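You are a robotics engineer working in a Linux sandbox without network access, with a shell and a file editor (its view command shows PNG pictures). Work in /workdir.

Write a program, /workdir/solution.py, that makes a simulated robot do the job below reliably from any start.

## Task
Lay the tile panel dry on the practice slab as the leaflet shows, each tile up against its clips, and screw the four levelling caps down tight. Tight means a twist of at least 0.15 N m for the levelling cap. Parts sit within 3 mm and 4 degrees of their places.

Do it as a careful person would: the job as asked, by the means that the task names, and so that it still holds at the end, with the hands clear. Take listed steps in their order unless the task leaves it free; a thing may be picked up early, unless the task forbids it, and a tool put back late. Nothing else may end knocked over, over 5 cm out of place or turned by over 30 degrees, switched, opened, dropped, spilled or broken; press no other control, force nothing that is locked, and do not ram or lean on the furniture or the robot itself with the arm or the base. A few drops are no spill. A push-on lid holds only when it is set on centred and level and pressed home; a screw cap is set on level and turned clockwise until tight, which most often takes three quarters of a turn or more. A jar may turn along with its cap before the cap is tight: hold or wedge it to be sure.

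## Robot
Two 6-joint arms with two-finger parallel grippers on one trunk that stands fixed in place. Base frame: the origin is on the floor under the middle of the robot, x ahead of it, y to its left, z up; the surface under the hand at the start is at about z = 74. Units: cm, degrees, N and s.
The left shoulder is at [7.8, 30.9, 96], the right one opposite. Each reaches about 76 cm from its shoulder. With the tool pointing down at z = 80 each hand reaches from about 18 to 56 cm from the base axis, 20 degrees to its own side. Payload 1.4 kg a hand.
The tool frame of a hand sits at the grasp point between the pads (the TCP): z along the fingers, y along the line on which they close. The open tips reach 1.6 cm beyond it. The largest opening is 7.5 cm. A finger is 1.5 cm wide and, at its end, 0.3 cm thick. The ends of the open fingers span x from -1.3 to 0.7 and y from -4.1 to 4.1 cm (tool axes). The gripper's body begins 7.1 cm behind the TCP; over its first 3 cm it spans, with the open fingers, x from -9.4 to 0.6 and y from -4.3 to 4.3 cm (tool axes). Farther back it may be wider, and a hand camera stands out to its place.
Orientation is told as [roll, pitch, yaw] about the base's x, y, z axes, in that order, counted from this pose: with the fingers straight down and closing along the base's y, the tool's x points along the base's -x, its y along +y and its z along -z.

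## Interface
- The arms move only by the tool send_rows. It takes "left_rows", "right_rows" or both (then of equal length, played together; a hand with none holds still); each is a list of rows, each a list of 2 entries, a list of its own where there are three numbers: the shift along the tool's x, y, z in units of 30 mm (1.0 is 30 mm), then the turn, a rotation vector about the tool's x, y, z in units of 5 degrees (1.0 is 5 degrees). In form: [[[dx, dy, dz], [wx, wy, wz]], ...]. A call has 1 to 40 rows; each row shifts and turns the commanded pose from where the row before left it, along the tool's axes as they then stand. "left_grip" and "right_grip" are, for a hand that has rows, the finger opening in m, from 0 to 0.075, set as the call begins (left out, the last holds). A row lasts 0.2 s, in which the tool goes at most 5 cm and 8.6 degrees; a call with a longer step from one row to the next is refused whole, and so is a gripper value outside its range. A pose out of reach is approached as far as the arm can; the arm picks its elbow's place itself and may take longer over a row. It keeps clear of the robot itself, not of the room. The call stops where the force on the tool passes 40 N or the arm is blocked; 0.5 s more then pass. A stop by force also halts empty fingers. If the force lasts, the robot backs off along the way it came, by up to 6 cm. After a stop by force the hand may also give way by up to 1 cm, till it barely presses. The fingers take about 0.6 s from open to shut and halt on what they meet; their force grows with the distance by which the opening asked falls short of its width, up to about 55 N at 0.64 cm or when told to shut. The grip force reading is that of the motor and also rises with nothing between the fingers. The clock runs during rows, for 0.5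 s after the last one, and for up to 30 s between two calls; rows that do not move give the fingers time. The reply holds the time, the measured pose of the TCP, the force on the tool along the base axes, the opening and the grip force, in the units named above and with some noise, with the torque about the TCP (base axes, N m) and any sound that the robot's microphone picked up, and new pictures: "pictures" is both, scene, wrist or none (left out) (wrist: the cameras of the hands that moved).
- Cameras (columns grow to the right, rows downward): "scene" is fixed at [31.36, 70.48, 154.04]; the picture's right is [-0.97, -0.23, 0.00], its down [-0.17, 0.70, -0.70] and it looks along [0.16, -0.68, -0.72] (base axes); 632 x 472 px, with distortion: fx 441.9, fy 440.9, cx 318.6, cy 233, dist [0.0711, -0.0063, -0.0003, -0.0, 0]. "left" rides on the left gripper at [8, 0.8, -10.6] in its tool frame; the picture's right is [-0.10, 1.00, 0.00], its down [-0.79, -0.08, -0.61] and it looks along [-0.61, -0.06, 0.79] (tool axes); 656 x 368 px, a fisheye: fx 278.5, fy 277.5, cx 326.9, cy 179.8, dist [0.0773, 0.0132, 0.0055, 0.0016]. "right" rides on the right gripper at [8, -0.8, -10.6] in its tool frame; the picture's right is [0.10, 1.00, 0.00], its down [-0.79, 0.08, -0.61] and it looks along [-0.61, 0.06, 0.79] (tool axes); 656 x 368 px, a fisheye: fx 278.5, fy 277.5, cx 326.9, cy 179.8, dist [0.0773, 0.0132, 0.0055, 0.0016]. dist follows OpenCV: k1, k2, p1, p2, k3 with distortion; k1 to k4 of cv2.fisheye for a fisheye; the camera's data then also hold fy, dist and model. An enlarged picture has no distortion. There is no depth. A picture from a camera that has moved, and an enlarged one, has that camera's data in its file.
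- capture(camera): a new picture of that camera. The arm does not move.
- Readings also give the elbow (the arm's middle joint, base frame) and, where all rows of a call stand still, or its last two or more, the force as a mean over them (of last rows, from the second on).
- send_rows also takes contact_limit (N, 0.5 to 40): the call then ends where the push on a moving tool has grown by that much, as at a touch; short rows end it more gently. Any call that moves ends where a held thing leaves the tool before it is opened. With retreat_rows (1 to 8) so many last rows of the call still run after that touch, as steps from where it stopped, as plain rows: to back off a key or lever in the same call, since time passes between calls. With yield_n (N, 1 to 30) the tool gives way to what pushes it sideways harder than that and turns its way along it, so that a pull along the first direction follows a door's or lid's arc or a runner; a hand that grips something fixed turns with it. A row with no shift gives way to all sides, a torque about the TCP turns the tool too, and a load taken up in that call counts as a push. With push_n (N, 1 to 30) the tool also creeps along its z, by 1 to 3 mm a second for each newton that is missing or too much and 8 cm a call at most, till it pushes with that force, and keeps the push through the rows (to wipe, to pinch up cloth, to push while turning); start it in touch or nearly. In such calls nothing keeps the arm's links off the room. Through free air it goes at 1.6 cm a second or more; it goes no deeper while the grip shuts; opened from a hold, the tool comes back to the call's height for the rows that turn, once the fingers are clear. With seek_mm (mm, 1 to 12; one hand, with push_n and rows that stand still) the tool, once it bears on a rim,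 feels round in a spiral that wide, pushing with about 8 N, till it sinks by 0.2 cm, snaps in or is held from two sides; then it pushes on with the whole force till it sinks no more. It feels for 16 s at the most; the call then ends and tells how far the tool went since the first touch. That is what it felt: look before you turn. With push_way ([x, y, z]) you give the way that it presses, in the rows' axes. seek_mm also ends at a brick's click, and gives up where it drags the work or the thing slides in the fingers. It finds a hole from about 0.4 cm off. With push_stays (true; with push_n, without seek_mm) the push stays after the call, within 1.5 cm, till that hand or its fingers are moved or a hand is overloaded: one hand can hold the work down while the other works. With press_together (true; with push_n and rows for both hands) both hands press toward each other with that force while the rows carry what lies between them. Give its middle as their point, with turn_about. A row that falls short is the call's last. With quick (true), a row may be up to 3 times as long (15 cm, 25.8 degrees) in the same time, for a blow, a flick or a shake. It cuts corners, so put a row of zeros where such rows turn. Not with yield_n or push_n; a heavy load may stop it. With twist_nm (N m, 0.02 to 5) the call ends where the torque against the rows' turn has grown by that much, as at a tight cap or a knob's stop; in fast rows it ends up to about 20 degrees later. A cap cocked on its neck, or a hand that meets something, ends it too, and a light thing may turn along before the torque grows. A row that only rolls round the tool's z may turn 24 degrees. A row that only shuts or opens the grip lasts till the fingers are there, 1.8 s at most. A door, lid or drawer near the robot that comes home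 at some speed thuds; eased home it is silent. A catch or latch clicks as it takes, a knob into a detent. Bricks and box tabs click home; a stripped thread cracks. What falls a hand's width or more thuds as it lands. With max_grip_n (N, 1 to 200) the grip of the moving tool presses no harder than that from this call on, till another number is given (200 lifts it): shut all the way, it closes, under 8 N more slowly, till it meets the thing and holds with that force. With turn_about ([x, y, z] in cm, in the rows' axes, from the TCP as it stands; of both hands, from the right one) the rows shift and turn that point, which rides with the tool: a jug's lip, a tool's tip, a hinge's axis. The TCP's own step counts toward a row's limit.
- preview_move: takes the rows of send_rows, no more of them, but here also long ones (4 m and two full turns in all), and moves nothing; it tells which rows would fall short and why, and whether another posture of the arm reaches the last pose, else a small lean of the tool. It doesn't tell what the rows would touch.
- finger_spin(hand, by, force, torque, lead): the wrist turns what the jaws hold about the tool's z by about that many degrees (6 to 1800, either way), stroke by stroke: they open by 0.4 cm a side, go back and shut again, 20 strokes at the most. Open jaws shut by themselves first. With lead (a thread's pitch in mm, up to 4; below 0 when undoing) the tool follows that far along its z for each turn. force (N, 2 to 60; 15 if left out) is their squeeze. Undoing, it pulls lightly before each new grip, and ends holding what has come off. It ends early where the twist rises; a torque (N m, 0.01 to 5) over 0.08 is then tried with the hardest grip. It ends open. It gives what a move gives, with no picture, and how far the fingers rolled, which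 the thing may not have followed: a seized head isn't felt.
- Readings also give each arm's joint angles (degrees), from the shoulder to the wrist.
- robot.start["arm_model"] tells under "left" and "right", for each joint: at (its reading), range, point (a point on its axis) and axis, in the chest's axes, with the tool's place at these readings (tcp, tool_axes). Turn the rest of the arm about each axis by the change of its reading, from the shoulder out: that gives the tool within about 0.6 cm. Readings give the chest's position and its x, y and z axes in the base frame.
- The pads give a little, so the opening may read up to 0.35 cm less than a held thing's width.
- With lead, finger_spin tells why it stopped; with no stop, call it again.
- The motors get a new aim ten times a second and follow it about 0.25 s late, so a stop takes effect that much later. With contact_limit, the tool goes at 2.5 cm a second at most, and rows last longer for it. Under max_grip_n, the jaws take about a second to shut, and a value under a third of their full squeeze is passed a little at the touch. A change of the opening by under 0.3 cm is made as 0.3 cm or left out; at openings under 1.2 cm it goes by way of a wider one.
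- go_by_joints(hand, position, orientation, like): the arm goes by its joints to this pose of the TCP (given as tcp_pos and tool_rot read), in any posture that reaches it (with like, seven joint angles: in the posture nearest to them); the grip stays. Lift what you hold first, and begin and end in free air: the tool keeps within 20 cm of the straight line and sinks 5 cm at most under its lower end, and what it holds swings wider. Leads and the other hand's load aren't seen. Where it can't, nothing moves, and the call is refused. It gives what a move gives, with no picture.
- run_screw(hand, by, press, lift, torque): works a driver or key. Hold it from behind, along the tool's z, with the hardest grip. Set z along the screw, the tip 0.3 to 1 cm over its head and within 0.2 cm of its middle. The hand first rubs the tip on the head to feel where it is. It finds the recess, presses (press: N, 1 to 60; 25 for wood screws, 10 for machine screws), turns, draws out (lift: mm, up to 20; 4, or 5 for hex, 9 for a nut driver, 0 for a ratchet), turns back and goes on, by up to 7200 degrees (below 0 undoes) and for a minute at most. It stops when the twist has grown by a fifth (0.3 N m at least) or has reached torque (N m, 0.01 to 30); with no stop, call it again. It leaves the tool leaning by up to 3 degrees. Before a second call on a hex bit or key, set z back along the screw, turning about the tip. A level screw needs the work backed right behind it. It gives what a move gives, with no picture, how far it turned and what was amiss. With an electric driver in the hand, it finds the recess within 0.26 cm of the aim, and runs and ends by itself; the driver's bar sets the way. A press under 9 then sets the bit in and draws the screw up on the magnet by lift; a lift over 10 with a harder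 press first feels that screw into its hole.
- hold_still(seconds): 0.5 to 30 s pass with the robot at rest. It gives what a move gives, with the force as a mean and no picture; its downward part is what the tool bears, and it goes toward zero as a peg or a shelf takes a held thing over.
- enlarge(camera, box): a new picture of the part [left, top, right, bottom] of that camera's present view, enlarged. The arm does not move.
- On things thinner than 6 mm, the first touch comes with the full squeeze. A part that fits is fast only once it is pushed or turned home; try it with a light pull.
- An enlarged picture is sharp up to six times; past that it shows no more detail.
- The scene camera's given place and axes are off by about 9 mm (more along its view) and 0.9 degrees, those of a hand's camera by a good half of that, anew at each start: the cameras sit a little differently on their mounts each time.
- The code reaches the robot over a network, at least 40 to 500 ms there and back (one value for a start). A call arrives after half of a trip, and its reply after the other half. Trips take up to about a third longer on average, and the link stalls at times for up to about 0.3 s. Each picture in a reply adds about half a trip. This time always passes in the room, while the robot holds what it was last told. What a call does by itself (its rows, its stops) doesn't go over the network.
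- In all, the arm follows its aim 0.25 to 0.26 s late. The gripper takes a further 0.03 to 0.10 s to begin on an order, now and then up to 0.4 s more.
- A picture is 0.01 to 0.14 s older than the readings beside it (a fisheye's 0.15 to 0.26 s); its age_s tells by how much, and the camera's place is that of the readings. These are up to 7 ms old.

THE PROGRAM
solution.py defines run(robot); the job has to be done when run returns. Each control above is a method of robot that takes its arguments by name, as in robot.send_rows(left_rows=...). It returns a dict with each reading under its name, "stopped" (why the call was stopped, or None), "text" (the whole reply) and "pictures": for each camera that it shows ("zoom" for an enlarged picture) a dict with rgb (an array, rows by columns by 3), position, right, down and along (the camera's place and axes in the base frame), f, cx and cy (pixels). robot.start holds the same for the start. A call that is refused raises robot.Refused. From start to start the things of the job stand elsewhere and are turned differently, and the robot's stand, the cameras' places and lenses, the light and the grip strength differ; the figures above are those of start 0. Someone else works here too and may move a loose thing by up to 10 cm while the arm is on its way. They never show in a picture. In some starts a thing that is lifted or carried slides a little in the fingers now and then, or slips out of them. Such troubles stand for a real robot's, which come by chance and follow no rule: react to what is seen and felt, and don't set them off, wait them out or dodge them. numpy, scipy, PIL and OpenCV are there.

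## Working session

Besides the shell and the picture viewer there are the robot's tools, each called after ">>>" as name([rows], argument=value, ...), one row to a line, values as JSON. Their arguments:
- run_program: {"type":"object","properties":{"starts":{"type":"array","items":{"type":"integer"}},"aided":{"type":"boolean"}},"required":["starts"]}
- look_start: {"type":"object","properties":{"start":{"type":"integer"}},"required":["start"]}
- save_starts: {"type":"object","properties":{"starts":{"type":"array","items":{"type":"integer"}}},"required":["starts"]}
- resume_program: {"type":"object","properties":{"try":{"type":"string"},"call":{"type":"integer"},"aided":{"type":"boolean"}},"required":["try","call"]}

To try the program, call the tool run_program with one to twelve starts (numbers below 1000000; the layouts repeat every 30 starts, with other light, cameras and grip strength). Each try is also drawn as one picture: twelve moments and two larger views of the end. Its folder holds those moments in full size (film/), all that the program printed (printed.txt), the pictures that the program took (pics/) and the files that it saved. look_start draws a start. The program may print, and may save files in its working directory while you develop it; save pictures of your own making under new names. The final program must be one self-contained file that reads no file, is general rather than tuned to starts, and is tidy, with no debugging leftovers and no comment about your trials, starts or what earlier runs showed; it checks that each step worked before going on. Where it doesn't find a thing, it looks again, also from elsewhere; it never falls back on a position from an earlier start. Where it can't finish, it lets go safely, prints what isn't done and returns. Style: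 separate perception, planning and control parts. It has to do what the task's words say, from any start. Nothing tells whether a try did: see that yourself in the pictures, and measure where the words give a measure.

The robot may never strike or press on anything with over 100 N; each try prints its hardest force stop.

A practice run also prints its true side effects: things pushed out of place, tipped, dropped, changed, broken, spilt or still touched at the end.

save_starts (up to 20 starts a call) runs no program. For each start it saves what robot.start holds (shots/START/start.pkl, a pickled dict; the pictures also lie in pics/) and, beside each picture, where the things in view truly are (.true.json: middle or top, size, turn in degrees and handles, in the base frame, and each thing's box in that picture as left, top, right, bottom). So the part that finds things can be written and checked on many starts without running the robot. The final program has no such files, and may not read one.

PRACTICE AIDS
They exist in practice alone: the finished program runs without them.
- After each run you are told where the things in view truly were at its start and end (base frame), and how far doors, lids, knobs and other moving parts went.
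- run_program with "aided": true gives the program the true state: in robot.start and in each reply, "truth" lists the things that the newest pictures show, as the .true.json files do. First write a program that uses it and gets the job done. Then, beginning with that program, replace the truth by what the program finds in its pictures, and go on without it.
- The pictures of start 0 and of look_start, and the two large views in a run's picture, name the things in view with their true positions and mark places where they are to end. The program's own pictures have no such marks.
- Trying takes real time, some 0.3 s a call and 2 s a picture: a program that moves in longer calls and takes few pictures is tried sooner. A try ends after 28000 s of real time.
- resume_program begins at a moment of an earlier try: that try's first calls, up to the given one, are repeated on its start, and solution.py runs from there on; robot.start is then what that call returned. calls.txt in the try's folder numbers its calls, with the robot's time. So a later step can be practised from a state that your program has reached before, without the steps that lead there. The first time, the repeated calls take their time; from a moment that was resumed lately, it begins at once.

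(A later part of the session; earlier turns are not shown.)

```bash
cd /workdir/dev; cat src/50_search.py src/55_scene.py src/60_room.py
```

```text
# =============================================================================
# Perception: finding the slab and the parts in a picture
# =============================================================================

class TopView:
    """A picture redrawn as seen from above on a level plane; rows run along x, columns along y."""

    def __init__(self, look, low, high, z, cell):
        self.low, self.cell, self.z = np.asarray(low, float), cell, z
        xs, ys = (np.arange(a, b, cell) for a, b in zip(low, high))
        points = np.stack(np.meshgrid(xs, ys, [z], indexing="ij"), -1)[:, :, 0]
        self.colours = look.views[0].colours(look.views[0].project(look.in_camera(points)))
        coarse = points[1::3, 1::3]
        seen = np.float32(look.sees(coarse.reshape(-1, 3)).reshape(coarse.shape[:2]))
        self.seen = cv2.resize(seen, points.shape[1::-1], interpolation=cv2.INTER_NEAREST)

    def mean(self, values, half, yaw, centre=(0.0, 0.0), hole=None):
        """At each cell the mean of the values over a turned oblong, and the share of it that is seen."""
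        reach = math.ceil((math.hypot(*half) + math.hypot(*centre)) / self.cell)
        cells = np.stack(np.mgrid[-reach:reach + 1, -reach:reach + 1], -1) * self.cell
        local = np.abs(cells @ turn(UP * yaw)[:2, :2] - centre)
        kernel = np.float32((local <= half).all(axis=-1) & ((local > hole).any(axis=-1) if hole else True))
        kernel /= kernel.sum()
        share = cv2.filter2D(self.seen, -1, kernel, borderType=cv2.BORDER_CONSTANT)
        total = cv2.filter2D(np.float32(values) * self.seen, -1, kernel, borderType=cv2.BORDER_CONSTANT)
        return total / np.maximum(share, 0.02), share

    def peaks(self, scores, yaws, apart, least, count):
        """The best places, as flat poses, from one map of scores for each yaw."""
        best, turned = np.max(scores, axis=0), np.argmax(scores, axis=0)
        tops = np.argwhere((best == ndimage.maximum_filter(best, round(apart / self.cell) * 2 + 1)) & (best > least))
        tops = sorted(map(tuple, tops), key=lambda cell: -best[cell])[:count]
        return [flat_pose((*(self.low + np.array(cell) * self.cell), self.z), yaws[turned[cell]]) for cell in tops]


def slab_guesses(look):
    """Where a bright, even oblong of the slab's size shows; the look is in the base's axes."""
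    top = TopView(look, (15, -50), (85, 50), 0.0, 0.6)
    bright = np.log(top.colours[..., 2] + 0.1)
    yaws, scores = np.arange(-24, 25, 4), []
    inner, outer = np.array(SLAB_HALF) - 0.5, np.array(SLAB_HALF) + 2.0
    for yaw in yaws:
        inside, share = top.mean(bright, inner, yaw)
        scatter = np.sqrt(np.maximum(top.mean(bright ** 2, inner, yaw)[0] - inside ** 2, 0))
        around, _ = top.mean(bright, outer, yaw, hole=SLAB_HALF)
        scores.append((inside - around - scatter) * np.minimum(share / 0.6, 1))
    return top.peaks(scores, yaws, 3.0, 0.05, 3)


def slab_grey(picture, look, slab):
    """The colour of the slab's top in a picture."""
    across, along = np.meshgrid(np.linspace(-7, 7, 15), np.linspace(-13, 13, 27))
    points = apply(slab, np.stack([across.ravel(), along.ravel(), np.zeros(across.size)], 1))
    pixels = look.views[0].project(look.in_camera(points[look.sees(points)])).round().astype(int)
    return np.median(picture["rgb"][pixels[:, 1], pixels[:, 0]], axis=0) if len(pixels) > 30 else None


class Eye:
    """A hand's camera with what has been learnt about it and its arm."""

    def __init__(self, linkage, picture, tool_as_read):
        axes = np.stack([picture["right"], picture["down"], picture["along"]], 1)
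        camera = pose(picture["position"], Rotation.from_matrix(axes).as_matrix())
        self.calibration = Calibration(linkage, inverse(tool_as_read) @ camera)
        self.grey = np.full(3, 170.0)
        self.joints = self.slack = None

    def look(self, pictures, joints, slack, opening):
        self.joints, self.slack = joints, slack
        return self._update(Look([View(picture, self.grey) for picture in pictures], None, None, opening))

    def _update(self, look):
        look.tool = self.calibration.tool(self.joints, self.slack)
        look.eye = look.tool @ self.calibration.camera()
        return look

    def find_slab(self, picture, joints, slack, opening):
        """Searches the picture for the slab and, if it is there, makes it the work frame."""
        calibration, fits = self.calibration, []
        look = self.look([picture], joints, slack, opening)
        for guess in slab_guesses(look):
            grey = slab_grey(picture, look, guess)
            if grey is not None:
                trial = Look([View(picture, grey)], look.eye, look.tool, opening)
                fit = fit_shape(SLAB, guess, spread_of(1.2, 3.0), trial)
                fits.append((fit_shape(SLAB, fit.pose, spread_of(0.4, 1.0), trial), grey))
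        fits = [(fit, grey) for fit, grey in fits if fit.holds(0.7, 0.45)]
        if not fits:
            return False
        fit, self.grey = max(fits, key=lambda pair: pair[0].agreement * pair[0].seen)
        calibration.base = inverse(flat_pose((*fit.pose[:2, 3], 0.0), yaw_of(fit.pose))) @ calibration.base
        seen_at = inverse(look.eye) @ fit.pose
        look = self.look([picture], joints, slack, opening)
        return self.learn_from_slab(look, (), look.eye @ seen_at)

    def learn_from_slab(self, look, parts, found=None):
        """Corrects the calibration, and the look with it, by where the slab shows."""
        calibration = self.calibration

        def shows(state):
            return look.eye @ inverse(calibration.tool(self.joints, self.slack, state) @ calibration.camera(state))

        def measure(guess, spread):
            if found is not None:
                guess, spread = found, spread_of(0.3, 1.0)
            fit = fit_shape(SLAB, guess, spread, look, parts)
            if fit.seen > 0.08 and fit.agreement < 0.85:
                wider = fit_shape(SLAB, guess, spread + spread_of(0.3, 0.5), look, parts)
                if wider.agreement > fit.agreement + 0.1:
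                    fit = wider
            return fit if fit.holds(0.6, 0.08) else None

        doubt = spread_of(0.02, 0.04)
        fit = calibration.learn(shows, measure, doubt)
        self.last = fit  # DEV
        if fit is not None:
            look.eye = inverse(fit.pose) @ look.eye
            look.tool = look.eye @ inverse(calibration.camera())
        return fit is not None

    def learn_from_fingers(self, look):
        """Corrects the camera's seat by where the open fingers show."""
        def measure(guess, spread):
            fingers = open_fingers(look.opening)
            fits = [fit_shape(fingers, shifted(guess, look.eye[:3, 2] * depth), spread, look, None)
                    for depth in (0.0, -1.0, 1.0)]
            fit = max(fits, key=lambda fit: fit.agreement)
            return fit if fit.holds(0.85) else None

        fit = self.calibration.learn(lambda state: look.eye @ inverse(self.calibration.camera(state)), measure,
                                     spread_of(0.01, 0.05))
        self.last = fit  # DEV
        self._update(look)
        return fit is not None


WORK_AREA = np.array([(-22.5, -58.0), (23.0, 56.0)])
FARTHEST_SIGHT = 48.0


def colour_match(part, look, others):
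    """How well the colours suit the part where it should show, and the share of it that shows."""
    points, normals = part.kind.shape.skin
    points = apply(part.pose, points)
    facing = (unit(look.eye[:3, 3] - points) * (normals @ part.pose[:3, :3].T)).sum(axis=1)
    points, facing = points[facing > 0], facing[facing > 0]
    view, seen = look.views[0], look.in_camera(points)
    weights = facing * (view.shows(seen) & ~look.hidden(points, others))
    alike = likeness(part.kind, view.colours(view.project(seen)[None])[0])
    return float(alike @ weights / max(weights.sum(), 1e-6)), float(weights.sum() / facing.sum())


def sight_spread(look, point, across, along, turns):
    """A spread that is widest along the line of sight to a point."""
    sight = unit(point - look.eye[:3, 3])
    spread = spread_of(across, turns)
    spread[:3, :3] += np.outer(sight, sight) * along ** 2
    return spread


def rolled_over(kind, guess):
    """A pose and, for a trim, the same on its edge and on its side."""
    return [guess @ turned_about(np.eye(4), X_AXIS * roll, kind.shape.centre)
            for roll in ((0, 45, -45, 90) if kind is TRIM else (0,))]


def flat_guesses(kind, look):
    """Poses at which a tile or a trim may lie, from where its colour fills an oblong of its size."""
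    half = kind.shape.corners.max(axis=0)
    low = np.maximum(WORK_AREA[0] - 5, look.eye[:2, 3] - 36)
    high = np.minimum(WORK_AREA[1], look.eye[:2, 3] + 36)
    top = TopView(look, low, high, BOARD_Z + min(half[2], 0.5 + half[:2].min() / 5), 0.3)
    alike, scores = likeness(kind, top.colours), []
    yaws = np.arange(0, 180, 9 if kind.sort == "tile" else 4)
    for yaw in yaws:
        inside, share = top.mean(alike, half[:2], yaw)
        around, _ = top.mean(alike, half[:2] + 1.2, yaw, hole=tuple(half[:2] + 0.5))
        scores.append((inside - 0.8 * around) * np.minimum(share / 0.6, 1))
    for guess in top.peaks(scores, yaws, 1.2, 0.25, 8):
        guess[2, 3], sight = BOARD_Z, guess[:3, 3] - look.eye[:3, 3]
        rises = (1.0, 2.0) if over_slab(guess[:3, 3], 1.0) else (0.0,)
        poses = [rolled for rise in rises for rolled in rolled_over(kind, shifted(guess, sight * rise / sight[2]))]
        yield [(p, sight_spread(look, p[:3, 3], 0.4, 0.8, turns)) for p in poses for turns in ((2, 2, 3), (9, 9, 4))]


@functools.cache
def attitudes(kind):
    """Rotations in which a clip or a cap may rest, with a penalty for the less common ones."""
    spins = np.arange(0, 180, 15) if kind is CLIP else [0]
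    leans = (0, 18, 34, 65, 90, 110) if kind is CLIP else (0, 18, 36, 65, 99, 180)
    rows = [(turn(UP * way) @ turn(X_AXIS * lean) @ turn(UP * spin), 0.04 * (lean > 0) + 0.03 * (lean > 40))
            for lean in leans for way in (range(0, 360, 20) if lean % 180 else [0]) for spin in spins]
    return columns(rows)


def blobs(kind, look, known):
    """The sight lines of each patch of a kind's colour that no known part explains."""
    view = look.views[0]
    pixels = np.argwhere(ndimage.binary_opening(likeness(kind, view.image) > 0.4))[:, ::-1]
    rays = view.rays(pixels) @ look.eye[:3, :3].T
    ranges = (BOARD_Z - look.eye[2, 3]) / np.minimum(rays[:, 2], -1e-3)
    points = look.eye[:3, 3] + rays * ranges[:, None]
    fresh = ((points[:, :2] > WORK_AREA[0]) & (points[:, :2] < WORK_AREA[1] + 3)).all(axis=1) & (ranges < FARTHEST_SIGHT)
    fresh[fresh] = ~look.hidden(points[fresh] + 3 * rays[fresh], known)
    mask = np.zeros(view.image.shape[:2], bool)
    mask[pixels[fresh, 1], pixels[fresh, 0]] = True
    labels = ndimage.label(mask)[0][pixels[:, 1], pixels[:, 0]]
    areas = np.bincount(labels, (ranges / view.focal[0]) ** 2)
    for label in np.flatnonzero((areas > 4) & (areas < 45)):
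        patch = rays[labels == label]
        if label and areas[label] < 19:
            yield patch
        if label and areas[label] > 15:
            along = (patch - patch.mean(axis=0)) @ np.linalg.svd(patch - patch.mean(axis=0), full_matrices=False)[2][0]
            yield from np.array_split(patch[np.argsort(along)], max(2, round(areas[label] / 12)))


def lump_guesses(kind, look, known):
    """Poses at which a clip or a cap may rest, from how well their outlines suit a patch of colour."""
    rotations, penalties = attitudes(kind)
    corners = (kind.shape.corners - kind.shape.centre) @ rotations.transpose(0, 2, 1)
    angles = np.radians(np.arange(0, 360, 15))
    circle = np.stack([np.cos(angles), np.sin(angles)], 1)
    for rays in blobs(kind, look, known):
        sight = unit(rays.mean(axis=0))
        plane = np.linalg.svd(sight[None])[2][1:]
        rough = (BOARD_Z + 1.0 - look.eye[2, 3]) / sight[2]
        patch = (rays @ plane.T / (rays @ sight)[:, None] @ circle.T).max(axis=0) + 0.3 / look.views[0].focal[0]
        outlines = (corners @ plane.T / (1 + corners @ sight / rough)[..., None] @ circle.T).max(axis=1)
        sizes = np.clip(outlines.mean(axis=1) / patch.mean(), rough - 2.5, rough + 2.5)
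        misfits = patch * sizes[:, None] - outlines
        shifts = misfits @ circle / (len(circle) / 2)
        costs = np.sqrt(((misfits - shifts @ circle.T) ** 2).mean(axis=1)) + penalties + 0.02 * np.abs(sizes - rough)
        upright, lying = np.flatnonzero(penalties == 0), np.flatnonzero(rotations[:, 2, 2] < 0.1)
        guesses = []
        for i in dict.fromkeys([*upright[np.argsort(costs[upright])[:2]], *np.argsort(costs)[:4], *lying[np.argsort(costs[lying])[:2]]]):
            centre = look.eye[:3, 3] + sight * sizes[i] + shifts[i] @ plane
            turns = (7, 7, 7) if penalties[i] else (2, 2, 7)
            guesses.append((pose(centre - rotations[i] @ kind.shape.centre, rotations[i]),
                            sight_spread(look, centre, 0.2, 0.8, turns)))
        yield guesses


def unrest(part):
    """A penalty for a pose in which a part can hardly be at rest."""
    skin = apply(part.pose, part.kind.shape.skin[0])
    lowest, leaning = apply(part.pose, part.kind.shape.corners)[:, 2].min(), lean_of(part.pose) > 8
    if SLAB.shape.distance(skin * (1, 1, 0)).min() <= 0:
        gap = max(-SLAB.shape.distance(skin).min(), lowest - 1.5, 0.0)
    else:
        levels = (TABLE_Z,) if 8 < lean_of(part.pose) < 50 else (TABLE_Z, BOARD_Z)
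        gap = min(abs(lowest - level) for level in levels)
    return 0.04 * leaning + 0.25 * max(0.0, gap - 0.3) ** 2


def settle(part):
    """Refines the pose of a part that seems to lie flat on a board or the table by taking it that it does."""
    axes = part.pose[:3, :3].T * np.sign(part.pose[2, :3])[:, None]
    lean = turn_between(axes[axes[:, 2].argmax()], UP)
    if norm(lean) > 5 or over_slab(part.centre):
        return
    corners = apply(turned_about(part.pose, lean, part.centre), part.kind.shape.corners)
    drop = min(np.array([TABLE_Z, BOARD_Z]) - corners[:, 2].min(), key=abs)
    spread = spread_at(part.spread, part.centre - part.pose[:3, 3])
    gain = spread[:, 2:5] @ np.linalg.inv(spread[2:5, 2:5] + np.diag([0.15 + max(0.0, abs(drop) - 0.5), 0.4, 0.4]) ** 2)
    twist = gain @ (drop, *lean[:2])
    part.pose = shifted(turned_about(part.pose, twist[3:], part.centre), twist[:3])


def overlap(one, other):
    return other.distance(apply(one.pose, one.kind.shape.skin[0])).min() < -0.45 or norm(one.centre - other.centre) < (
        0.8 if TRIM in (one.kind, other.kind) else 2.0)


class Scene:
    """The parts, as far as they have been seen."""

    def __init__(self):
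        self.parts = []

    def others(self, part):
        return [other for other in self.parts if other is not part]

    def lacking(self, credit=0.0):
        return [kind for kind, count in STOCK.items()
                if sum(part.kind is kind and part.credit >= credit for part in self.parts) < count]

    @staticmethod
    def judge(kind, guess, spread, look, others, least_shown=0.35):
        """Fits a part. Its credit tells how well edges and colours bear it out; None if too little shows."""
        fit = fit_shape(kind, guess, spread, look, others)
        part = Part(kind, fit.pose, fit.spread)
        colour, shown = colour_match(part, look, others)
        part.credit = fit.agreement * min(1.0, 0.3 + colour) if min(fit.seen, shown) > least_shown else None
        return part

    def search(self, kind, look):
        """Takes up the parts of a kind that show and are not known yet."""
        for guesses in lump_guesses(kind, look, self.parts) if kind in (CLIP, CAP) else flat_guesses(kind, look):
            if any(overlap(Part(kind, guesses[0][0]), part) for part in self.parts if part.kind is kind):
                continue
            trials = [self.judge(kind, guess, spread, look, self.parts, 0.55) for guess, spread in guesses]
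            best = max(trials, key=lambda part: (part.credit or 0) - unrest(part))
            rivals = [part for part in self.parts if overlap(best, part)]
            inside = ((best.centre[:2] > WORK_AREA[0]) & (best.centre[:2] < WORK_AREA[1])).all()
            if (inside and (best.credit or 0) - unrest(best) > (0.4 if kind in (CLIP, CAP) else 0.6)
                    and all(best.credit > part.credit and not part.placed for part in rivals)):
                self.parts = [part for part in self.parts if part not in rivals] + [best]
                settle(best)
        ranked = sorted((part for part in self.parts if part.kind is kind), key=lambda part: (not part.placed, -part.credit))
        self.parts = [part for part in self.parts if part not in ranked[STOCK[kind]:]]

    def recheck(self, part, look):
        """Measures a known part again. Gives whether it is there, or None if the look can't tell."""
        others = self.others(part)
        if norm(part.centre - look.eye[:3, 3]) > FARTHEST_SIGHT or colour_match(part, look, others)[1] < 0.4:
            return None
        trial = self.judge(part.kind, part.pose, part.spread + spread_of(0.12, 0.7), look, others)
        if trial.credit is None:
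            return None
        if trial.credit < 0.8:
            wider = self.judge(part.kind, part.pose, part.spread + spread_of(0.5, 5.0), look, others)
            trial = wider if (wider.credit or 0) > trial.credit + 0.08 else trial
        if trial.credit > 0.55:
            part.pose, part.spread, part.credit = trial.pose, trial.spread, (part.credit + trial.credit) / 2
            settle(part)
        return trial.credit > 0.55

    def refine(self, part, look):
        """Adds a close look to what is known of a part's pose. Gives whether it showed."""
        others = self.others(part)
        trials = [self.judge(part.kind, part.pose, part.spread + spread_of(0.03, 0.2), look, others, 0.25)]
        if (trials[0].credit or 0) < 0.8:
            trials += [self.judge(part.kind, guess, spread_of(0.5, 5.0), look, others, 0.25)
                       for guess in rolled_over(part.kind, part.pose)]
        best = max(trials, key=lambda trial: (trial.credit or 0) + 0.1 * (trial is trials[0]))
        self.last = best  # DEV
        if (best.credit or 0) < 0.6:
            return False
        part.pose, part.spread = best.pose, best.spread
        return True

    def update(self, look):
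        """Measures the loose parts in view, forgets those that are gone and searches for what is lacking."""
        doubted = [part for part in self.parts if not part.placed and self.recheck(part, look) is False]
        self.parts = [part for part in self.parts if part not in doubted]
        for kind in self.lacking(0.78):
            self.search(kind, look)
        for part in doubted:
            others = self.parts
            if (part.kind in self.lacking() and colour_match(part, look, others)[0] > 0.45
                    and not any(overlap(part, other) for other in others)):
                self.parts.append(part)


# =============================================================================
# Planning: where the hand has room, and what the arms reach
# =============================================================================

HOPELESS = 30.0
BACK_OF_BENCH = 15.5
HAND_BODY = np.array([(x, y, z) for x in np.linspace(-9.4, 0.6, 8) for y in np.linspace(-4.3, 4.3, 7) for z in (-7.1, -10.1)
                      if x in (-9.4, 0.6) or abs(y) == 4.3]
                     + [(x, y, z) for x, z in ((9.0, -9.84), (10.5, -11.8), (5.0, -10.5)) for y in (-2.0, -0.7, 0.7, 2.0)]
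                     + [(x - 4.4, y, z) for depth in (-14.0, -19.0) for x, y, z in ring(4.8, depth, 10)])


@functools.lru_cache(maxsize=64)
def finger_points(closed, opened):
    """Points along the edges of the fingers, over all the way between two openings."""
    sections = np.array(FINGER_SECTIONS[::-1]).T
    points = []
    for z in np.r_[np.linspace(FINGER_TIP, -1.4, 8), np.linspace(-2.0, -5.0, 5)]:
        least, greatest, thickness = (np.interp(z, sections[0], column) for column in sections[1:])
        ys = np.linspace(closed / 2 + 0.1, opened / 2 + thickness, 3 if z > -1 else 2)
        points += [(x, side * y, z) for x in np.linspace(least, greatest, 3 if z > 1 else 2) for y in ys for side in (1, -1)]
    return np.array(points)


class Terrain:
    """The height of whatever lies about, as maps that are grown sideways by several margins.

    The boards are not looked for: their level counts everywhere, except round a part to be taken
    that is seen to lie lower."""

    CELL, LOW, HIGH = 0.15, np.array([-36.0, -68.0]), np.array([30.0, 66.0])
    MARGINS = (0.0, 0.1, 0.35, 0.7, 1.6)

    def __init__(self, parts, taken=None):
        heights = np.full(np.ceil((self.HIGH - self.LOW) / self.CELL).astype(int), BOARD_Z, np.float32)
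        self._raise(heights, Part(SLAB, np.eye(4)))
        for centres, half, depth in (POCKETS, POCKET_HALF, POCKET_DEPTH), (GROOVES, GROOVE_HALF, GROOVE_DEPTH):
            for centre in centres:
                heights[self._patch(np.array(oblong(*half, 0.0, centre)))[0]] = -depth
        for part in parts:
            self._raise(heights, part)
        if taken is not None:
            self._sink(heights, taken)
        self.maps = np.stack([cv2.dilate(heights, cv2.getStructuringElement(cv2.MORPH_ELLIPSE, (size, size)))
                              for size in (2 * round(margin / self.CELL) + 1 for margin in self.MARGINS)])

    def _cells(self, points):
        return ((np.clip(points[..., :2], self.LOW, self.HIGH - self.CELL) - self.LOW) / self.CELL).astype(int)

    def _patch(self, corners, border=0.0):
        """The cells round some points, and where they lie."""
        low, high = self._cells(corners.min(axis=0) - border), self._cells(corners.max(axis=0) + border) + 1
        cells = np.s_[low[0]:high[0], low[1]:high[1]]
        return cells, (np.stack(np.mgrid[cells], -1) + 0.5) * self.CELL + self.LOW

    def _raise(self, heights, part):
        for solid in part.kind.shape.solids:
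            cells, places = self._patch(apply(part.pose, solid.corners))
            planes = solid.planes @ inverse(part.pose)
            slope = np.where(np.abs(planes[:, 2]) < 1e-4, 1e-4, planes[:, 2])
            levels = -(places @ planes[:, :2].T + planes[:, 3]) / slope
            top, bottom = levels[..., slope > 0].min(axis=-1), levels[..., slope < 0].max(axis=-1)
            heights[cells] = np.where(top > bottom, np.maximum(heights[cells], top), heights[cells])

    def _sink(self, heights, part):
        corners = apply(part.pose, part.kind.shape.corners)
        patch, lowest = heights[self._patch(corners, 3.0)[0]], corners[:, 2].min()
        ground = (patch == BOARD_Z) | (patch < lowest + 0.15)
        patch[ground] = np.minimum(patch[ground], lowest)

    def heights(self, points, margin=0.0):
        cells = self._cells(points)
        return self.maps[self.MARGINS.index(margin)][cells[..., 0], cells[..., 1]]

    def gaps(self, poses, points, margins):
        """For each margin and each pose, the least height over the terrain of points that ride with it."""
        poses = np.float32(poses)
        placed = np.float32(points) @ poses[:, :3, :3].transpose(0, 2, 1) + poses[:, None, :3, 3]
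        cells = self._cells(placed)
        index = cells[..., 0] * self.maps.shape[2] + cells[..., 1]
        return [(placed[..., 2] - self.maps[self.MARGINS.index(margin)].take(index)).min(axis=1) for margin in margins]

    def crowding(self, tools, closed, opened):
        """A cost for how near the hand comes to things, at each of some poses."""
        touch, close, near = (np.clip(-gap, 0, 1) for gap in self.gaps(tools, finger_points(closed, opened), (0.1, 0.35, 0.7)))
        body, round_body = self.gaps(tools, HAND_BODY, (0.7, 1.6))
        front = (tools[:, 0, :3] @ HAND_BODY[::5].T).max(axis=1) + tools[:, 0, 3]
        return (45 * touch + 2.0 * np.minimum(4 * close, 1) + 0.5 * np.minimum(4 * near, 1) + 40 * np.clip(0.6 - body, 0, 1)
                + np.clip(1 - round_body / 2.2, 0, 1) ** 2 + (np.maximum(front - BACK_OF_BENCH, 0) / 4) ** 2)


def footprints_meet(one, other, margin):
    """Whether two parts, seen from above, come nearer to each other than a margin."""
    outlines = [cv2.convexHull(np.float32(apply(part.pose, part.kind.shape.corners)[:, :2]))[:, 0] for part in (one, other)]
    sides = np.concatenate([np.diff(outline, axis=0, append=outline[:1]) for outline in outlines])
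    a, b = (outline @ unit(sides[:, ::-1] * (1, -1)).T for outline in outlines)
    return np.maximum(a.min(axis=0) - b.max(axis=0), b.min(axis=0) - a.max(axis=0)).max() < margin


def strain(calibration, tools):
    """A cost for how near poses of the tool bring an arm to the ends of its joints."""
    joints = calibration.rough_joints(tools)
    spare = np.minimum(joints - LOWEST_JOINTS, HIGHEST_JOINTS - joints)
    cost = (np.maximum(1 - spare / (12, 12, 18, 10, 25, 12), 0) ** 2).sum(axis=-1) * 1.5
    return np.where(spare.min(axis=-1) > 4.0, cost, np.inf)


def viewpoint(calibration, point, distance, yaw, tilt, roll=0.0):
    """A pose from which the hand's camera sees a point, turned as nearly as asked as the arm allows."""
    options = list(itertools.product((0, -20, 20, -40, 40), (0, -10, 10, 20, 30), (0, 3, 6, 10, 15, 20)))
    inward = unit((calibration.base[:3, :3] @ calibration.linkage.shoulder + calibration.base[:3, 3] - point) * (1, 1, 0))
    tools = []
    for more_yaw, more_tilt, back in options:
        rotation = tool_rotation(yaw + more_yaw, tilt + more_tilt, roll)
        position = point + inward * back - rotation @ (calibration.camera()[:3, 3] + distance * unit((-0.37, 0, 0.93)))
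        tools.append(pose(np.maximum(position, (-np.inf, -np.inf, 6.5)), rotation))
    costs = strain(calibration, np.array(tools)) + ((np.array(options) / (30, 18, 6)) ** 2).sum(axis=1)
    return tools[np.argmin(costs)] if np.isfinite(costs.min()) else None


def passage(calibration, terrain, start, goal, points, headroom=1.3):
    """Postures from one to another, raised so that points that ride with the tool clear the terrain."""
    count = 3 + int(np.abs(goal - start).max() / 4)
    postures = np.linspace(start, goal, count)
    for _ in range(2):
        tools = np.array([calibration.tool(posture, 0.0) for posture in postures])
        lifts = ndimage.maximum_filter1d(np.maximum(headroom - terrain.gaps(tools, points, (1.6,))[0], 0), 3)
        for posture, lift in zip(postures, lifts):
            posture += np.degrees(lift / (calibration.linkage.levers(posture)[1] + 40)) * np.array([0, -1, 0, 1, 0, 0])
    return [*np.minimum(postures, HIGHEST_JOINTS - 2), goal]
```

```bash
cd /workdir/dev; cat src/62_grips.py src/64_routes.py src/66_pushes.py
```

```text
# =============================================================================
# Planning: how parts can be held, and where they go
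# =============================================================================

@functools.cache
def symmetries(kind):
    """The turns that leave a part looking the same."""
    turns = [flat_pose((0, 0, 0), yaw) for yaw in range(0, 360, 15 if kind is CAP else 180)]
    if kind is TRIM:
        turns += [turned_about(p, X_AXIS * 180, kind.shape.centre) for p in turns]
    return np.array(turns)


@dataclass(eq=False)
class Grip:
    """The tool's pose in a part's frame, and the part's width between the pads."""
    tool: np.ndarray
    width: float
    cost: float = 0.0

    def opening(self, gap):
        """An opening that leaves a gap on either side; the jaws make no narrow opening exactly."""
        return min(max(self.width + 2 * gap, 1.3), WIDEST_OPENING)


def pinch(yaw, tilt, point, width, cost=0.0, tips=None):
    """A grip with the middle of the pads at a point or, if given, with the fingertips at that height."""
    rotation = tool_rotation(yaw, tilt)
    tool = pose(point - rotation[:, 2] * 0.8, rotation)
    if tips is not None:
        tool[2, 3] += tips - apply(tool, [(-0.6, 0, FINGER_TIP), (0.6, 0, FINGER_TIP)])[:, 2].min()
    return Grip(tool, width, cost + min(max(abs(tilt - 10) - 12, 0) / 25, 1.3) ** 2)


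@functools.cache
def grips(kind):
    tilts = (-15, 0, 10, 20, 30, 38, 46)
    if kind.sort == "tile":
        return [pinch(90, tilt, (0, along, 0), 5.0, (along / 4) ** 2, 0.2) for tilt in tilts for along in (-3, -1.5, 0, 1.5, 3)]
    if kind is TRIM:
        pairs = list(itertools.product(tilts, range(-6, 7, 2)))
        upright = [pinch(0, tilt, (along, 0, 0), 1.0, (along / 4.5) ** 2, 0.6) for tilt, along in pairs]
        lying = [pinch(0, tilt, (along, 0, 0), 1.22, (along / 4.5) ** 2, -0.3) for tilt, along in pairs]
        return upright + [Grip(pose(kind.shape.centre, turn(X_AXIS * 90)) @ grip.tool, grip.width, grip.cost) for grip in lying]
    tilts += (58, 72, 90, 110, 135, 160, 180, -30, -50, -70, -90, -110, -130, -155)
    if kind is CLIP:
        options = [pinch(yaw, tilt, (0, 0, height), width, cost + abs(height - 2.2))
                   for yaw, width, cost in ((90, 0.29, 0.0), (0, 1.46, 0.3)) for tilt in tilts for height in (2.2, 2.6)]
        options += [pinch(yaw, tilt, (0, 0, 0.1), width, 1.5) for yaw, width in ((90, 3.0), (0, 3.6))
                    for tilt in tilts if abs(tilt) > 60]
    else:
        options = [pinch(0, tilt, (0, 0, height), width, cost) for tilt in tilts
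                   for height, width, cost in ((2.4, 2.6, 0.0), (2.9, 2.6, 0.6), (0.3, 3.76, 1.5))]
    return [grip for grip in options
            if kind.shape.distance(apply(grip.tool, finger_points(grip.width, grip.width))).min() > 0.04]


@functools.cache
def approaches(kind, grip):
    """The tool's poses in the part's frame from which a grip comes about, and their costs.
    A trim may be taken with the hand rolled over, for reach: it squares up between the pads."""
    tools, costs = [grip.tool], [0.0]
    for roll in (12, -12, 22, -22, 32, -32) if kind is TRIM else ():
        down = -UP if grip.width < 1.1 else Y_AXIS
        rolled = turned_about(grip.tool, X_AXIS * roll, kind.shape.centre)
        deepest = (apply(rolled, finger_points(grip.width, grip.opening(0.65))) @ down).max()
        tools.append(shifted(rolled, down * ((kind.shape.corners @ down).max() - 0.15 - deepest)))
        costs.append(0.6 + abs(roll) / 12)
    return np.array(tools), np.array(costs)


@dataclass
class Stage:
    """A part's pose on its way, the point on which it bears there, and the way it is pushed against its guides."""
    pose: np.ndarray
    point: np.ndarray
    push: np.ndarray


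@dataclass(eq=False)
class Way:
    """How a part comes to rest: from that height down to its first stage, then on through the others."""
    stages: list
    height: float
    rest: np.ndarray
    cost: float = 0.0

    @property
    def poses(self):
        return np.array([shifted(self.stages[0].pose, UP * self.height)] + [stage.pose for stage in self.stages])


def straight_down(end, height, rest, cost=0.0):
    return Way([Stage(end, end[:3, 3], np.zeros(3))], height, rest, cost)


def edge_first(rest, half, toward, steps, height, cost=0.0):
    """A way on which a part leans toward a corner of its place, touches down a little short of it
    and slides up to the guides there. Each step has the leans toward x and toward y, and by how
    much the part is short in x and in y."""
    toward, stages = np.array([*toward, 0.0]), []
    corner, guided = toward * (*half, 0.0), np.array([*steps[0][1], 0.0]) > 0
    for leans, short in steps:
        leans, short = np.array([*leans, 0.0]), np.array([*short, 0.0])
        leaning = turned_about(rest, np.cross(UP, toward * leans), rest[:3, 3] + corner)
        stages.append(Stage(shifted(leaning, -toward * short), rest[:3, 3] + corner * (leans > 0) - toward * short,
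                            toward * (guided & (short == 0))))
    return Way(stages, height, rest, cost)


@dataclass(eq=False)
class Place:
    """Where a part belongs, and the ways of bringing it there. outward points to where a tile that
    has to be pushed up to its clips comes from."""
    name: str
    kind: Kind
    pose: np.ndarray
    ways: list
    outward: np.ndarray = None
    part: Part = None
    tries: int = 0

    def error(self, part):
        """The twist from this place to a part."""
        turns = [turn_vector(rotation @ self.pose[:3, :3].T) for rotation in (part.pose @ symmetries(self.kind))[:, :3, :3]]
        return np.r_[part.centre - apply(self.pose, self.kind.shape.centre), min(turns, key=norm)]

    def verdict(self, part):
        """Whether a part sits in this place; None if it has not been measured well enough to tell."""
        errors, limits = np.abs(self.error(part)), SEATING_LIMITS[self.kind.sort]
        sigmas = np.sqrt(np.diag(part.spread))
        return False if (errors - 2 * sigmas > limits).any() else True if (errors + sigmas < limits).all() else None


CORNERS = list(itertools.product((1, -1), repeat=2))
SEATING_LIMITS = {"trim": (0.2, 0.2, 0.22, 8.0, 1.0, 1.5), "clip": (0.16, 0.16, 0.22, 2.2, 2.2, 3.5),
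                  "tile": (0.15, 0.25, 0.22, 1.6, 2.5, 2.5), "cap": (0.35, 0.35, 0.3, 5.0, 5.0, 180.0)}
FINGER_ROOM = 0.7


def trim_place(x, y):
    rest = flat_pose((x, y, -GROOVE_DEPTH))
    steps = [((1.3, 15), (0.35, 0.28)), ((1.3, 15), (0, 0.28)), ((0, 15), (0, 0.28)), ((0, 14), (0, 0)), ((0, 3), (0, 0))]
    ways = [edge_first(rest, (7.85, 0.5), corner, steps, 2.0) for corner in CORNERS]
    return Place(f"the edge trim at y = {y:.0f}", TRIM, rest, ways)


def clip_place(x, y):
    rest = flat_pose((x, y, -POCKET_DEPTH))
    ways = [edge_first(rest, (1.5, 1.8), corner, [(leans, (0.36, 0.36)), (leans, (0, 0))], 2.0, (max(leans) - 6) / 15)
            for corner in CORNERS for leans in ((6, 6), (13, 6), (6, 13))]
    return Place(f"the clip at x = {x:.0f}, y = {y:.0f}", CLIP, rest, ways)


def tile_place(kind, row, column):
    """Tiles of the middle row go down between the clips' straps. The others are set down a little
    farther out, where a finger has room, and are then pushed up to their clips."""
    rest = flat_pose((row * ROW_PITCH, column * TILE_PITCH, 0.0))
    start, ends = shifted(rest, X_AXIS * row * FINGER_ROOM), [-column] if column else (1, -1)
    rolls = [(1, 0)] + [(side, roll) for side in (1, -1) for roll in ((7, 14, 20) if row else (6,))]
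    ways = [edge_first(start, (2.5, 5.0), (side, end), [((roll, 7), (0, 0.33)), ((roll, 7), (0, 0)), ((roll, 0.5), (0, 0))],
                       2.2 if row else 3.6, roll / 12) for end in ends for side, roll in rolls]
    name = f"the {kind.name} in the {('near', 'middle', 'far')[row + 1]} row at y = {rest[1, 3]:.0f}"
    return Place(name, kind, shifted(rest, -X_AXIS * row * 0.05), ways, X_AXIS * row if row else None)


def cap_place(x, y):
    """A cap is set on its thread and given a first turn."""
    rest = flat_pose((x, y, TILE_THICKNESS))
    top = rest[:3, 3] + UP * THREAD_LENGTH
    stages = [Stage(flat_pose(top, yaw), top, np.zeros(3)) for yaw in (0, -50)]
    return Place(f"the cap at x = {x:.0f}, y = {y:.0f}", CAP, rest, [Way(stages, 1.5, stages[-1].pose)])


def leaflet_steps():
    """The places of each step, in the leaflet's order."""
    rows = (0, (WHITE, BLACK, WHITE)), (1, (GREEN, WHITE, GREEN)), (-1, (GREEN, WHITE, GREEN))
    return [[trim_place(*groove) for groove in GROOVES], [clip_place(*pocket) for pocket in POCKETS],
            *([tile_place(kind, row, column) for kind, column in zip(kinds, (1, 0, -1))] for row, kinds in rows),
            *([cap_place(*pocket) for pocket in POCKETS if pocket[0] * row > 0] for row in (1, -1))]


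# =============================================================================
# Planning: which arm takes a part how, and where it is set down in between if it has to be
# =============================================================================

PICK_GAPS, RELEASE_GAP, RELAY_COST = ((0.65, 0.0), (0.25, 1.0)), 0.2, 2.0


def backed_off(tools, height):
    """Poses above others, in the plane of the pads."""
    closing = tools[..., :3, 1]
    return shifted(tools, unit(UP - closing * closing[..., 2:]) * height)


def pick_hover(tools):
    return backed_off(tools, 5.0)


def pick_costs(calibration, terrain, tools, grip, gap):
    costs = np.maximum(strain(calibration, tools), strain(calibration, pick_hover(tools))) + tools[..., 2, 1] ** 2
    costs[tools[..., 2, 2] > -0.4] = np.inf
    possible = np.isfinite(costs)
    costs[possible] += terrain.crowding(tools[possible], grip.width, grip.opening(gap))
    return costs


def put_costs(calibration, terrain, tools, grip):
    """Costs of ways, given by the tool's poses along them in the last axis but two."""
    costs = strain(calibration, tools).max(axis=-1)
    possible = np.isfinite(costs)
    costs[possible] += terrain.crowding(tools[possible][:, -1], grip.width, grip.opening(RELEASE_GAP))
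    return costs


def spare_spots(part, terrain):
    """Poses in which a part can rest on the slab or on laid tiles, and a cost for each."""
    shape, lying = part.kind.shape, part.kind.sort in ("cap", "clip") and lean_of(part.pose) > 60
    rotations = [turn(UP * yaw) for yaw in range(0, 180, {"cap": 180, "clip": 45}.get(part.kind.sort, 30))]
    rotations += [turn(UP * yaw) @ part.pose[:3, :3] for yaw in range(0, 360, 30) if lying]
    spots, costs = [], []
    for rotation in rotations:
        skin = (shape.skin[0] - shape.centre) @ rotation.T
        bottom = ((shape.corners - shape.centre) @ rotation.T)[:, 2].min()
        for x, y in itertools.product(np.arange(-8.5, 9, 2.83), np.arange(-13.5, 14, 3.0)):
            under = terrain.heights(skin + (x, y, 0))
            level = under.max()
            if (-0.1 < level < TILE_THICKNESS + 0.25 and (under > level - 0.15).mean() > 0.8
                    and terrain.heights(skin + (x, y, 0), 0.7).max() < level + 0.15):
                spots.append(pose((x, y, level - bottom) - rotation @ shape.centre, rotation))
                costs.append(0.7 * (level > 0.5) + 0.5 * (under < level - 0.15).mean())
    return np.array(spots).reshape(-1, 4, 4), np.array(costs)


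def spare_place(part, others, kept_clear):
    """A place on the slab at which a part is out of the way of another."""
    spots, costs = spare_spots(part, Terrain([*others, kept_clear]))
    ways = [straight_down(spot, 2.0, spot, cost + 6 / max(norm(spot[:3, 3] - kept_clear.centre), 1.0))
            for spot, cost in zip(spots, costs) if not footprints_meet(Part(part.kind, spot), kept_clear, 1.5)]
    return Place("a spare spot", part.kind, np.eye(4), sorted(ways, key=lambda way: way.cost)[:60])


def release_leans(kind):
    """Leans from which a part falls onto its underside when it is let go, with their costs."""
    angles = {"tile": (12,), "trim": (15, 30), "clip": (20, 38), "cap": (15, 28)}[kind.sort]
    axes = {"tile": (X_AXIS, Y_AXIS), "trim": (X_AXIS,), "clip": (X_AXIS, Y_AXIS), "cap": (Y_AXIS,)}[kind.sort]
    leans = []
    for axis, angle, sign in itertools.product(axes, angles, (1, -1)):
        leaning = pose(rotation=turn(axis * angle * sign))
        leans.append((shifted(leaning, UP * (0.1 - apply(leaning, kind.shape.corners)[:, 2].min())), 1.0 + angle / 20))
    return leans


@dataclass
class Pick:
    arm: object
    grip: Grip
    tool: np.ndarray
    opening: float
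    cost: float


def grip_made(part, pick, tool, opening):
    """The grip that has come about where the fingers have shut with the tool at this pose.
    The part has squared up between the pads; a trim's width tells on which of its sides."""
    planned = inverse(pick.grip.tool)
    centre = apply(planned, part.kind.shape.centre)
    found = turned_about(planned, Y_AXIS * twist_between(np.eye(4), inverse(tool) @ pick.tool)[4], centre)
    found, width = shifted(found, (apply(inverse(tool), part.centre) - centre) * (1, 0, 1)), pick.grip.width
    if part.kind is TRIM and (opening > 1.03) != (width > 1.1):
        found, width = rolled_over(TRIM, found)[-1], 2.22 - width
    return Grip(inverse(found), width)


@dataclass
class Put:
    """poses: those of the way, turned as the part is held."""
    way: Way
    poses: np.ndarray
    cost: float
    is_final: bool


class Route:
    """The best means of bringing one part to a place: straight there, or over spare spots from
    which the other arm, or another grip, takes it on."""

    def __init__(self, arms, part, place, others):
        self.arms, self.part, self.place, self.others = arms, part, place, others
        self.turns, self.grips = symmetries(part.kind), grips(part.kind)
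        self.terrain = Terrain(others)
        self.spots, self.onward, self.leans = np.zeros((0, 4, 4)), np.zeros(0), [(np.eye(4), 0.0)]
        self.holds = list(itertools.product(arms, self.grips))
        self.remaining = np.array([self._to_place(arm, grip)[0].min() for arm, grip in self.holds])
        self.picks = self._picks()
        self.tried_relays = False

    def _picks(self, begun=None):
        terrain, picks = Terrain(self.others, self.part), []
        for arm, grip in self.holds:
            tools, extras = approaches(self.part.kind, grip)
            tools = self.part.pose @ self.turns[:, None] @ tools
            if begun is not None:
                extras = extras + np.minimum(np.linalg.norm((tools - begun) * (4, 4, 4, 1), axis=(-2, -1)) / 2, 1.0)
            options = [(pick_costs(arm.calibration, terrain, tools, grip, gap) + extras + extra, gap) for gap, extra in PICK_GAPS]
            costs, gap = min(options, key=lambda option: option[0].min())
            cost = costs.min() + grip.cost + 1.5 * self.part.failed_grips.count((arm.hand, grip))
            picks.append(Pick(arm, grip, tools[lowest_at(costs)], grip.opening(gap), cost))
        return picks

    def _to_place(self, arm, grip):
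        """Costs and tool poses by way and turn."""
        ways = self.place.ways
        tools = np.array([way.poses for way in ways])[:, None] @ (self.turns @ grip.tool)[:, None]
        return put_costs(arm.calibration, self.terrain, tools, grip) + [[way.cost] for way in ways], tools

    def _to_spots(self, arm, grip):
        """Costs and final tool poses by spot, lean and turn."""
        upright = self.spots[:, 2, 2] > 0.9
        tools = self.spots[:, None, None] @ (self.turns @ np.array([lean for lean, _ in self.leans])[:, None] @ grip.tool)
        costs = put_costs(arm.calibration, self.terrain, np.stack([shifted(tools, UP * 2), tools], -3), grip)
        costs[~upright, 1:] = np.inf
        return costs + [[cost] for _, cost in self.leans], tools

    def _from_spots(self, arm, grip):
        tools = self.spots[:, None] @ (self.turns @ grip.tool)
        return pick_costs(arm.calibration, self.terrain, tools, grip, PICK_GAPS[0][0]).min(axis=1) + grip.cost

    def allow_relays(self):
        """Works out for each spare spot, and from that for each hold, the cost of the rest of the way."""
        self.tried_relays = True
        self.spots, spot_costs = spare_spots(self.part, self.terrain)
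        if len(self.spots) == 0:
            return
        taking, direct = np.array([self._from_spots(*hold) for hold in self.holds]), self.remaining
        for leans in [], release_leans(self.part.kind):
            self.leans += leans
            leaving = np.array([self._to_spots(*hold)[0].min(axis=(1, 2)) for hold in self.holds])
            for _ in range(4):
                self.onward = (taking + self.remaining[:, None]).min(axis=0) + spot_costs + RELAY_COST
                self.remaining = np.minimum(direct, (leaving + self.onward).min(axis=1))
            if self.cost < 9:
                break

    @property
    def cost(self):
        return min(pick.cost + remaining for pick, remaining in zip(self.picks, self.remaining))

    def pick(self):
        """The best way to take the part; None if there is none."""
        costs = [pick.cost + remaining for pick, remaining in zip(self.picks, self.remaining)]
        return self.picks[np.argmin(costs)] if min(costs) < HOPELESS else None

    def renew(self, others, begun):
        """The best pick after a closer look; the one that is begun is kept unless another is much better."""
        self.others, self.terrain = others, Terrain(others)
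        self.picks = self._picks(begun.tool)
        return self.pick()

    def put(self, arm, grip):
        """The best way to set the part down from a hold; None if there is none."""
        costs, tools = self._to_place(arm, grip)
        best = lowest_at(costs)
        put = Put(self.place.ways[best[0]], tools[best] @ inverse(grip.tool), costs[best], True)
        if put.cost > RELAY_COST + 2 and not self.tried_relays:
            self.allow_relays()
        if len(self.spots):
            costs, tools = self._to_spots(arm, grip)
            costs += np.minimum(self.onward, 20.0)[:, None, None]
            best = lowest_at(costs)
            if costs[best] < put.cost:
                way = straight_down(tools[best] @ inverse(grip.tool), 2.0, self.spots[best[0]])
                put = Put(way, way.poses, costs[best], False)
        return put if put.cost < 2 * HOPELESS else None


def best_route(arms, candidates, parts, place):
    """The cheapest route to a place for any of some parts."""
    routes = [Route(arms, part, place, [other for other in parts if other is not part]) for part in candidates]
    routes.sort(key=lambda route: min(pick.cost for pick in route.picks))
    if min(route.cost for route in routes) > RELAY_COST + 1.5:
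        routes[0].allow_relays()
    return min(routes, key=lambda route: route.cost)


# =============================================================================
# Planning: pushing a part along with both fingertips
# =============================================================================

PUSH_RUN_UP = 0.5


@dataclass
class Push:
    """tool: the pose at which the fingers just touch the part."""
    arm: object
    tool: np.ndarray
    direction: np.ndarray
    opening: float
    cost: float


def plan_push(arms, terrain, point, direction, opening, heights):
    """Fingers side by side behind a point of a part's side, which reaches over these heights."""
    sections = np.array(FINGER_SECTIONS[::-1]).T
    zs = np.arange(FINGER_TIP, -2.0, -0.05)
    profile = np.concatenate([np.c_[np.interp(zs, sections[0], xs), 0 * zs, zs] for xs in sections[1:3]])
    yaw, pushes = math.degrees(math.atan2(direction[1], direction[0])), []
    for arm, about, tilt in itertools.product(arms, (0, 180), (-15, 0, 10, 20, 27, 34, 40, 46)):
        rotation = tool_rotation(yaw + about, tilt)
        points = profile @ rotation.T
        lift = heights[0] - points[:, 2].min()
        front = (points[points[:, 2] + lift < heights[1]] @ direction).max()
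        tool = pose((*(point - direction * front)[:2], lift), rotation)
        start = shifted(tool, -direction * PUSH_RUN_UP)
        overhang = max(tilt if about else 42 - tilt, 0)
        cost = (strain(arm.calibration, np.array([start, shifted(start, UP * 3), shifted(tool, direction * 1.5)])).max()
                + terrain.crowding(start[None], opening, opening)[0] + (overhang / 35) ** 2 + max(tilt - 25, 0) / 40)
        pushes.append(Push(arm, tool, direction, opening, cost))
    best = min(pushes, key=lambda push: push.cost)
    return best if best.cost < HOPELESS else None


# =============================================================================
# Planning: turning a cap, stroke by stroke
# =============================================================================

STROKE_STEP, LONGEST_STROKE = 10, 180


@dataclass
class Stroke:
    """tools: the tool's poses along a clockwise turn, for a cap that is right down."""
    arm: object
    tools: np.ndarray
    opening: float
    cost: float

    @property
    def angle(self):
        return STROKE_STEP * (len(self.tools) - 1)


def plan_stroke(arms, terrain, foot):
    """The stroke round an upright axis that is longest without straining the arm or crowding the hand."""
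    turns, strokes = np.array([flat_pose(foot, yaw) for yaw in range(200, -201, -STROKE_STEP)]), []
    for arm, tilt, gap in itertools.product(arms, (0, 10, 17, 24, 31, 38, 46, 52), (0.55, 0.35)):
        grip = pinch(0, tilt, (0, 0, 2.4), 2.6)
        tools = turns @ grip.tool
        costs = np.maximum(*(strain(arm.calibration, shifted(tools, UP * height)) for height in (0.0, THREAD_LENGTH + 3)))
        costs += terrain.crowding(tools, grip.width, grip.opening(gap)) + tilt / 100 + 0.55 - gap
        for count in range(3, LONGEST_STROKE // STROKE_STEP + 2):
            worst = np.lib.stride_tricks.sliding_window_view(costs, count).max(axis=1)
            first = worst.argmin()
            strokes.append(Stroke(arm, tools[first:first + count], grip.opening(gap), worst[first] + 16 / (count - 1)))
    best = min(strokes, key=lambda stroke: stroke.cost)
    return best if best.cost < HOPELESS else None
```

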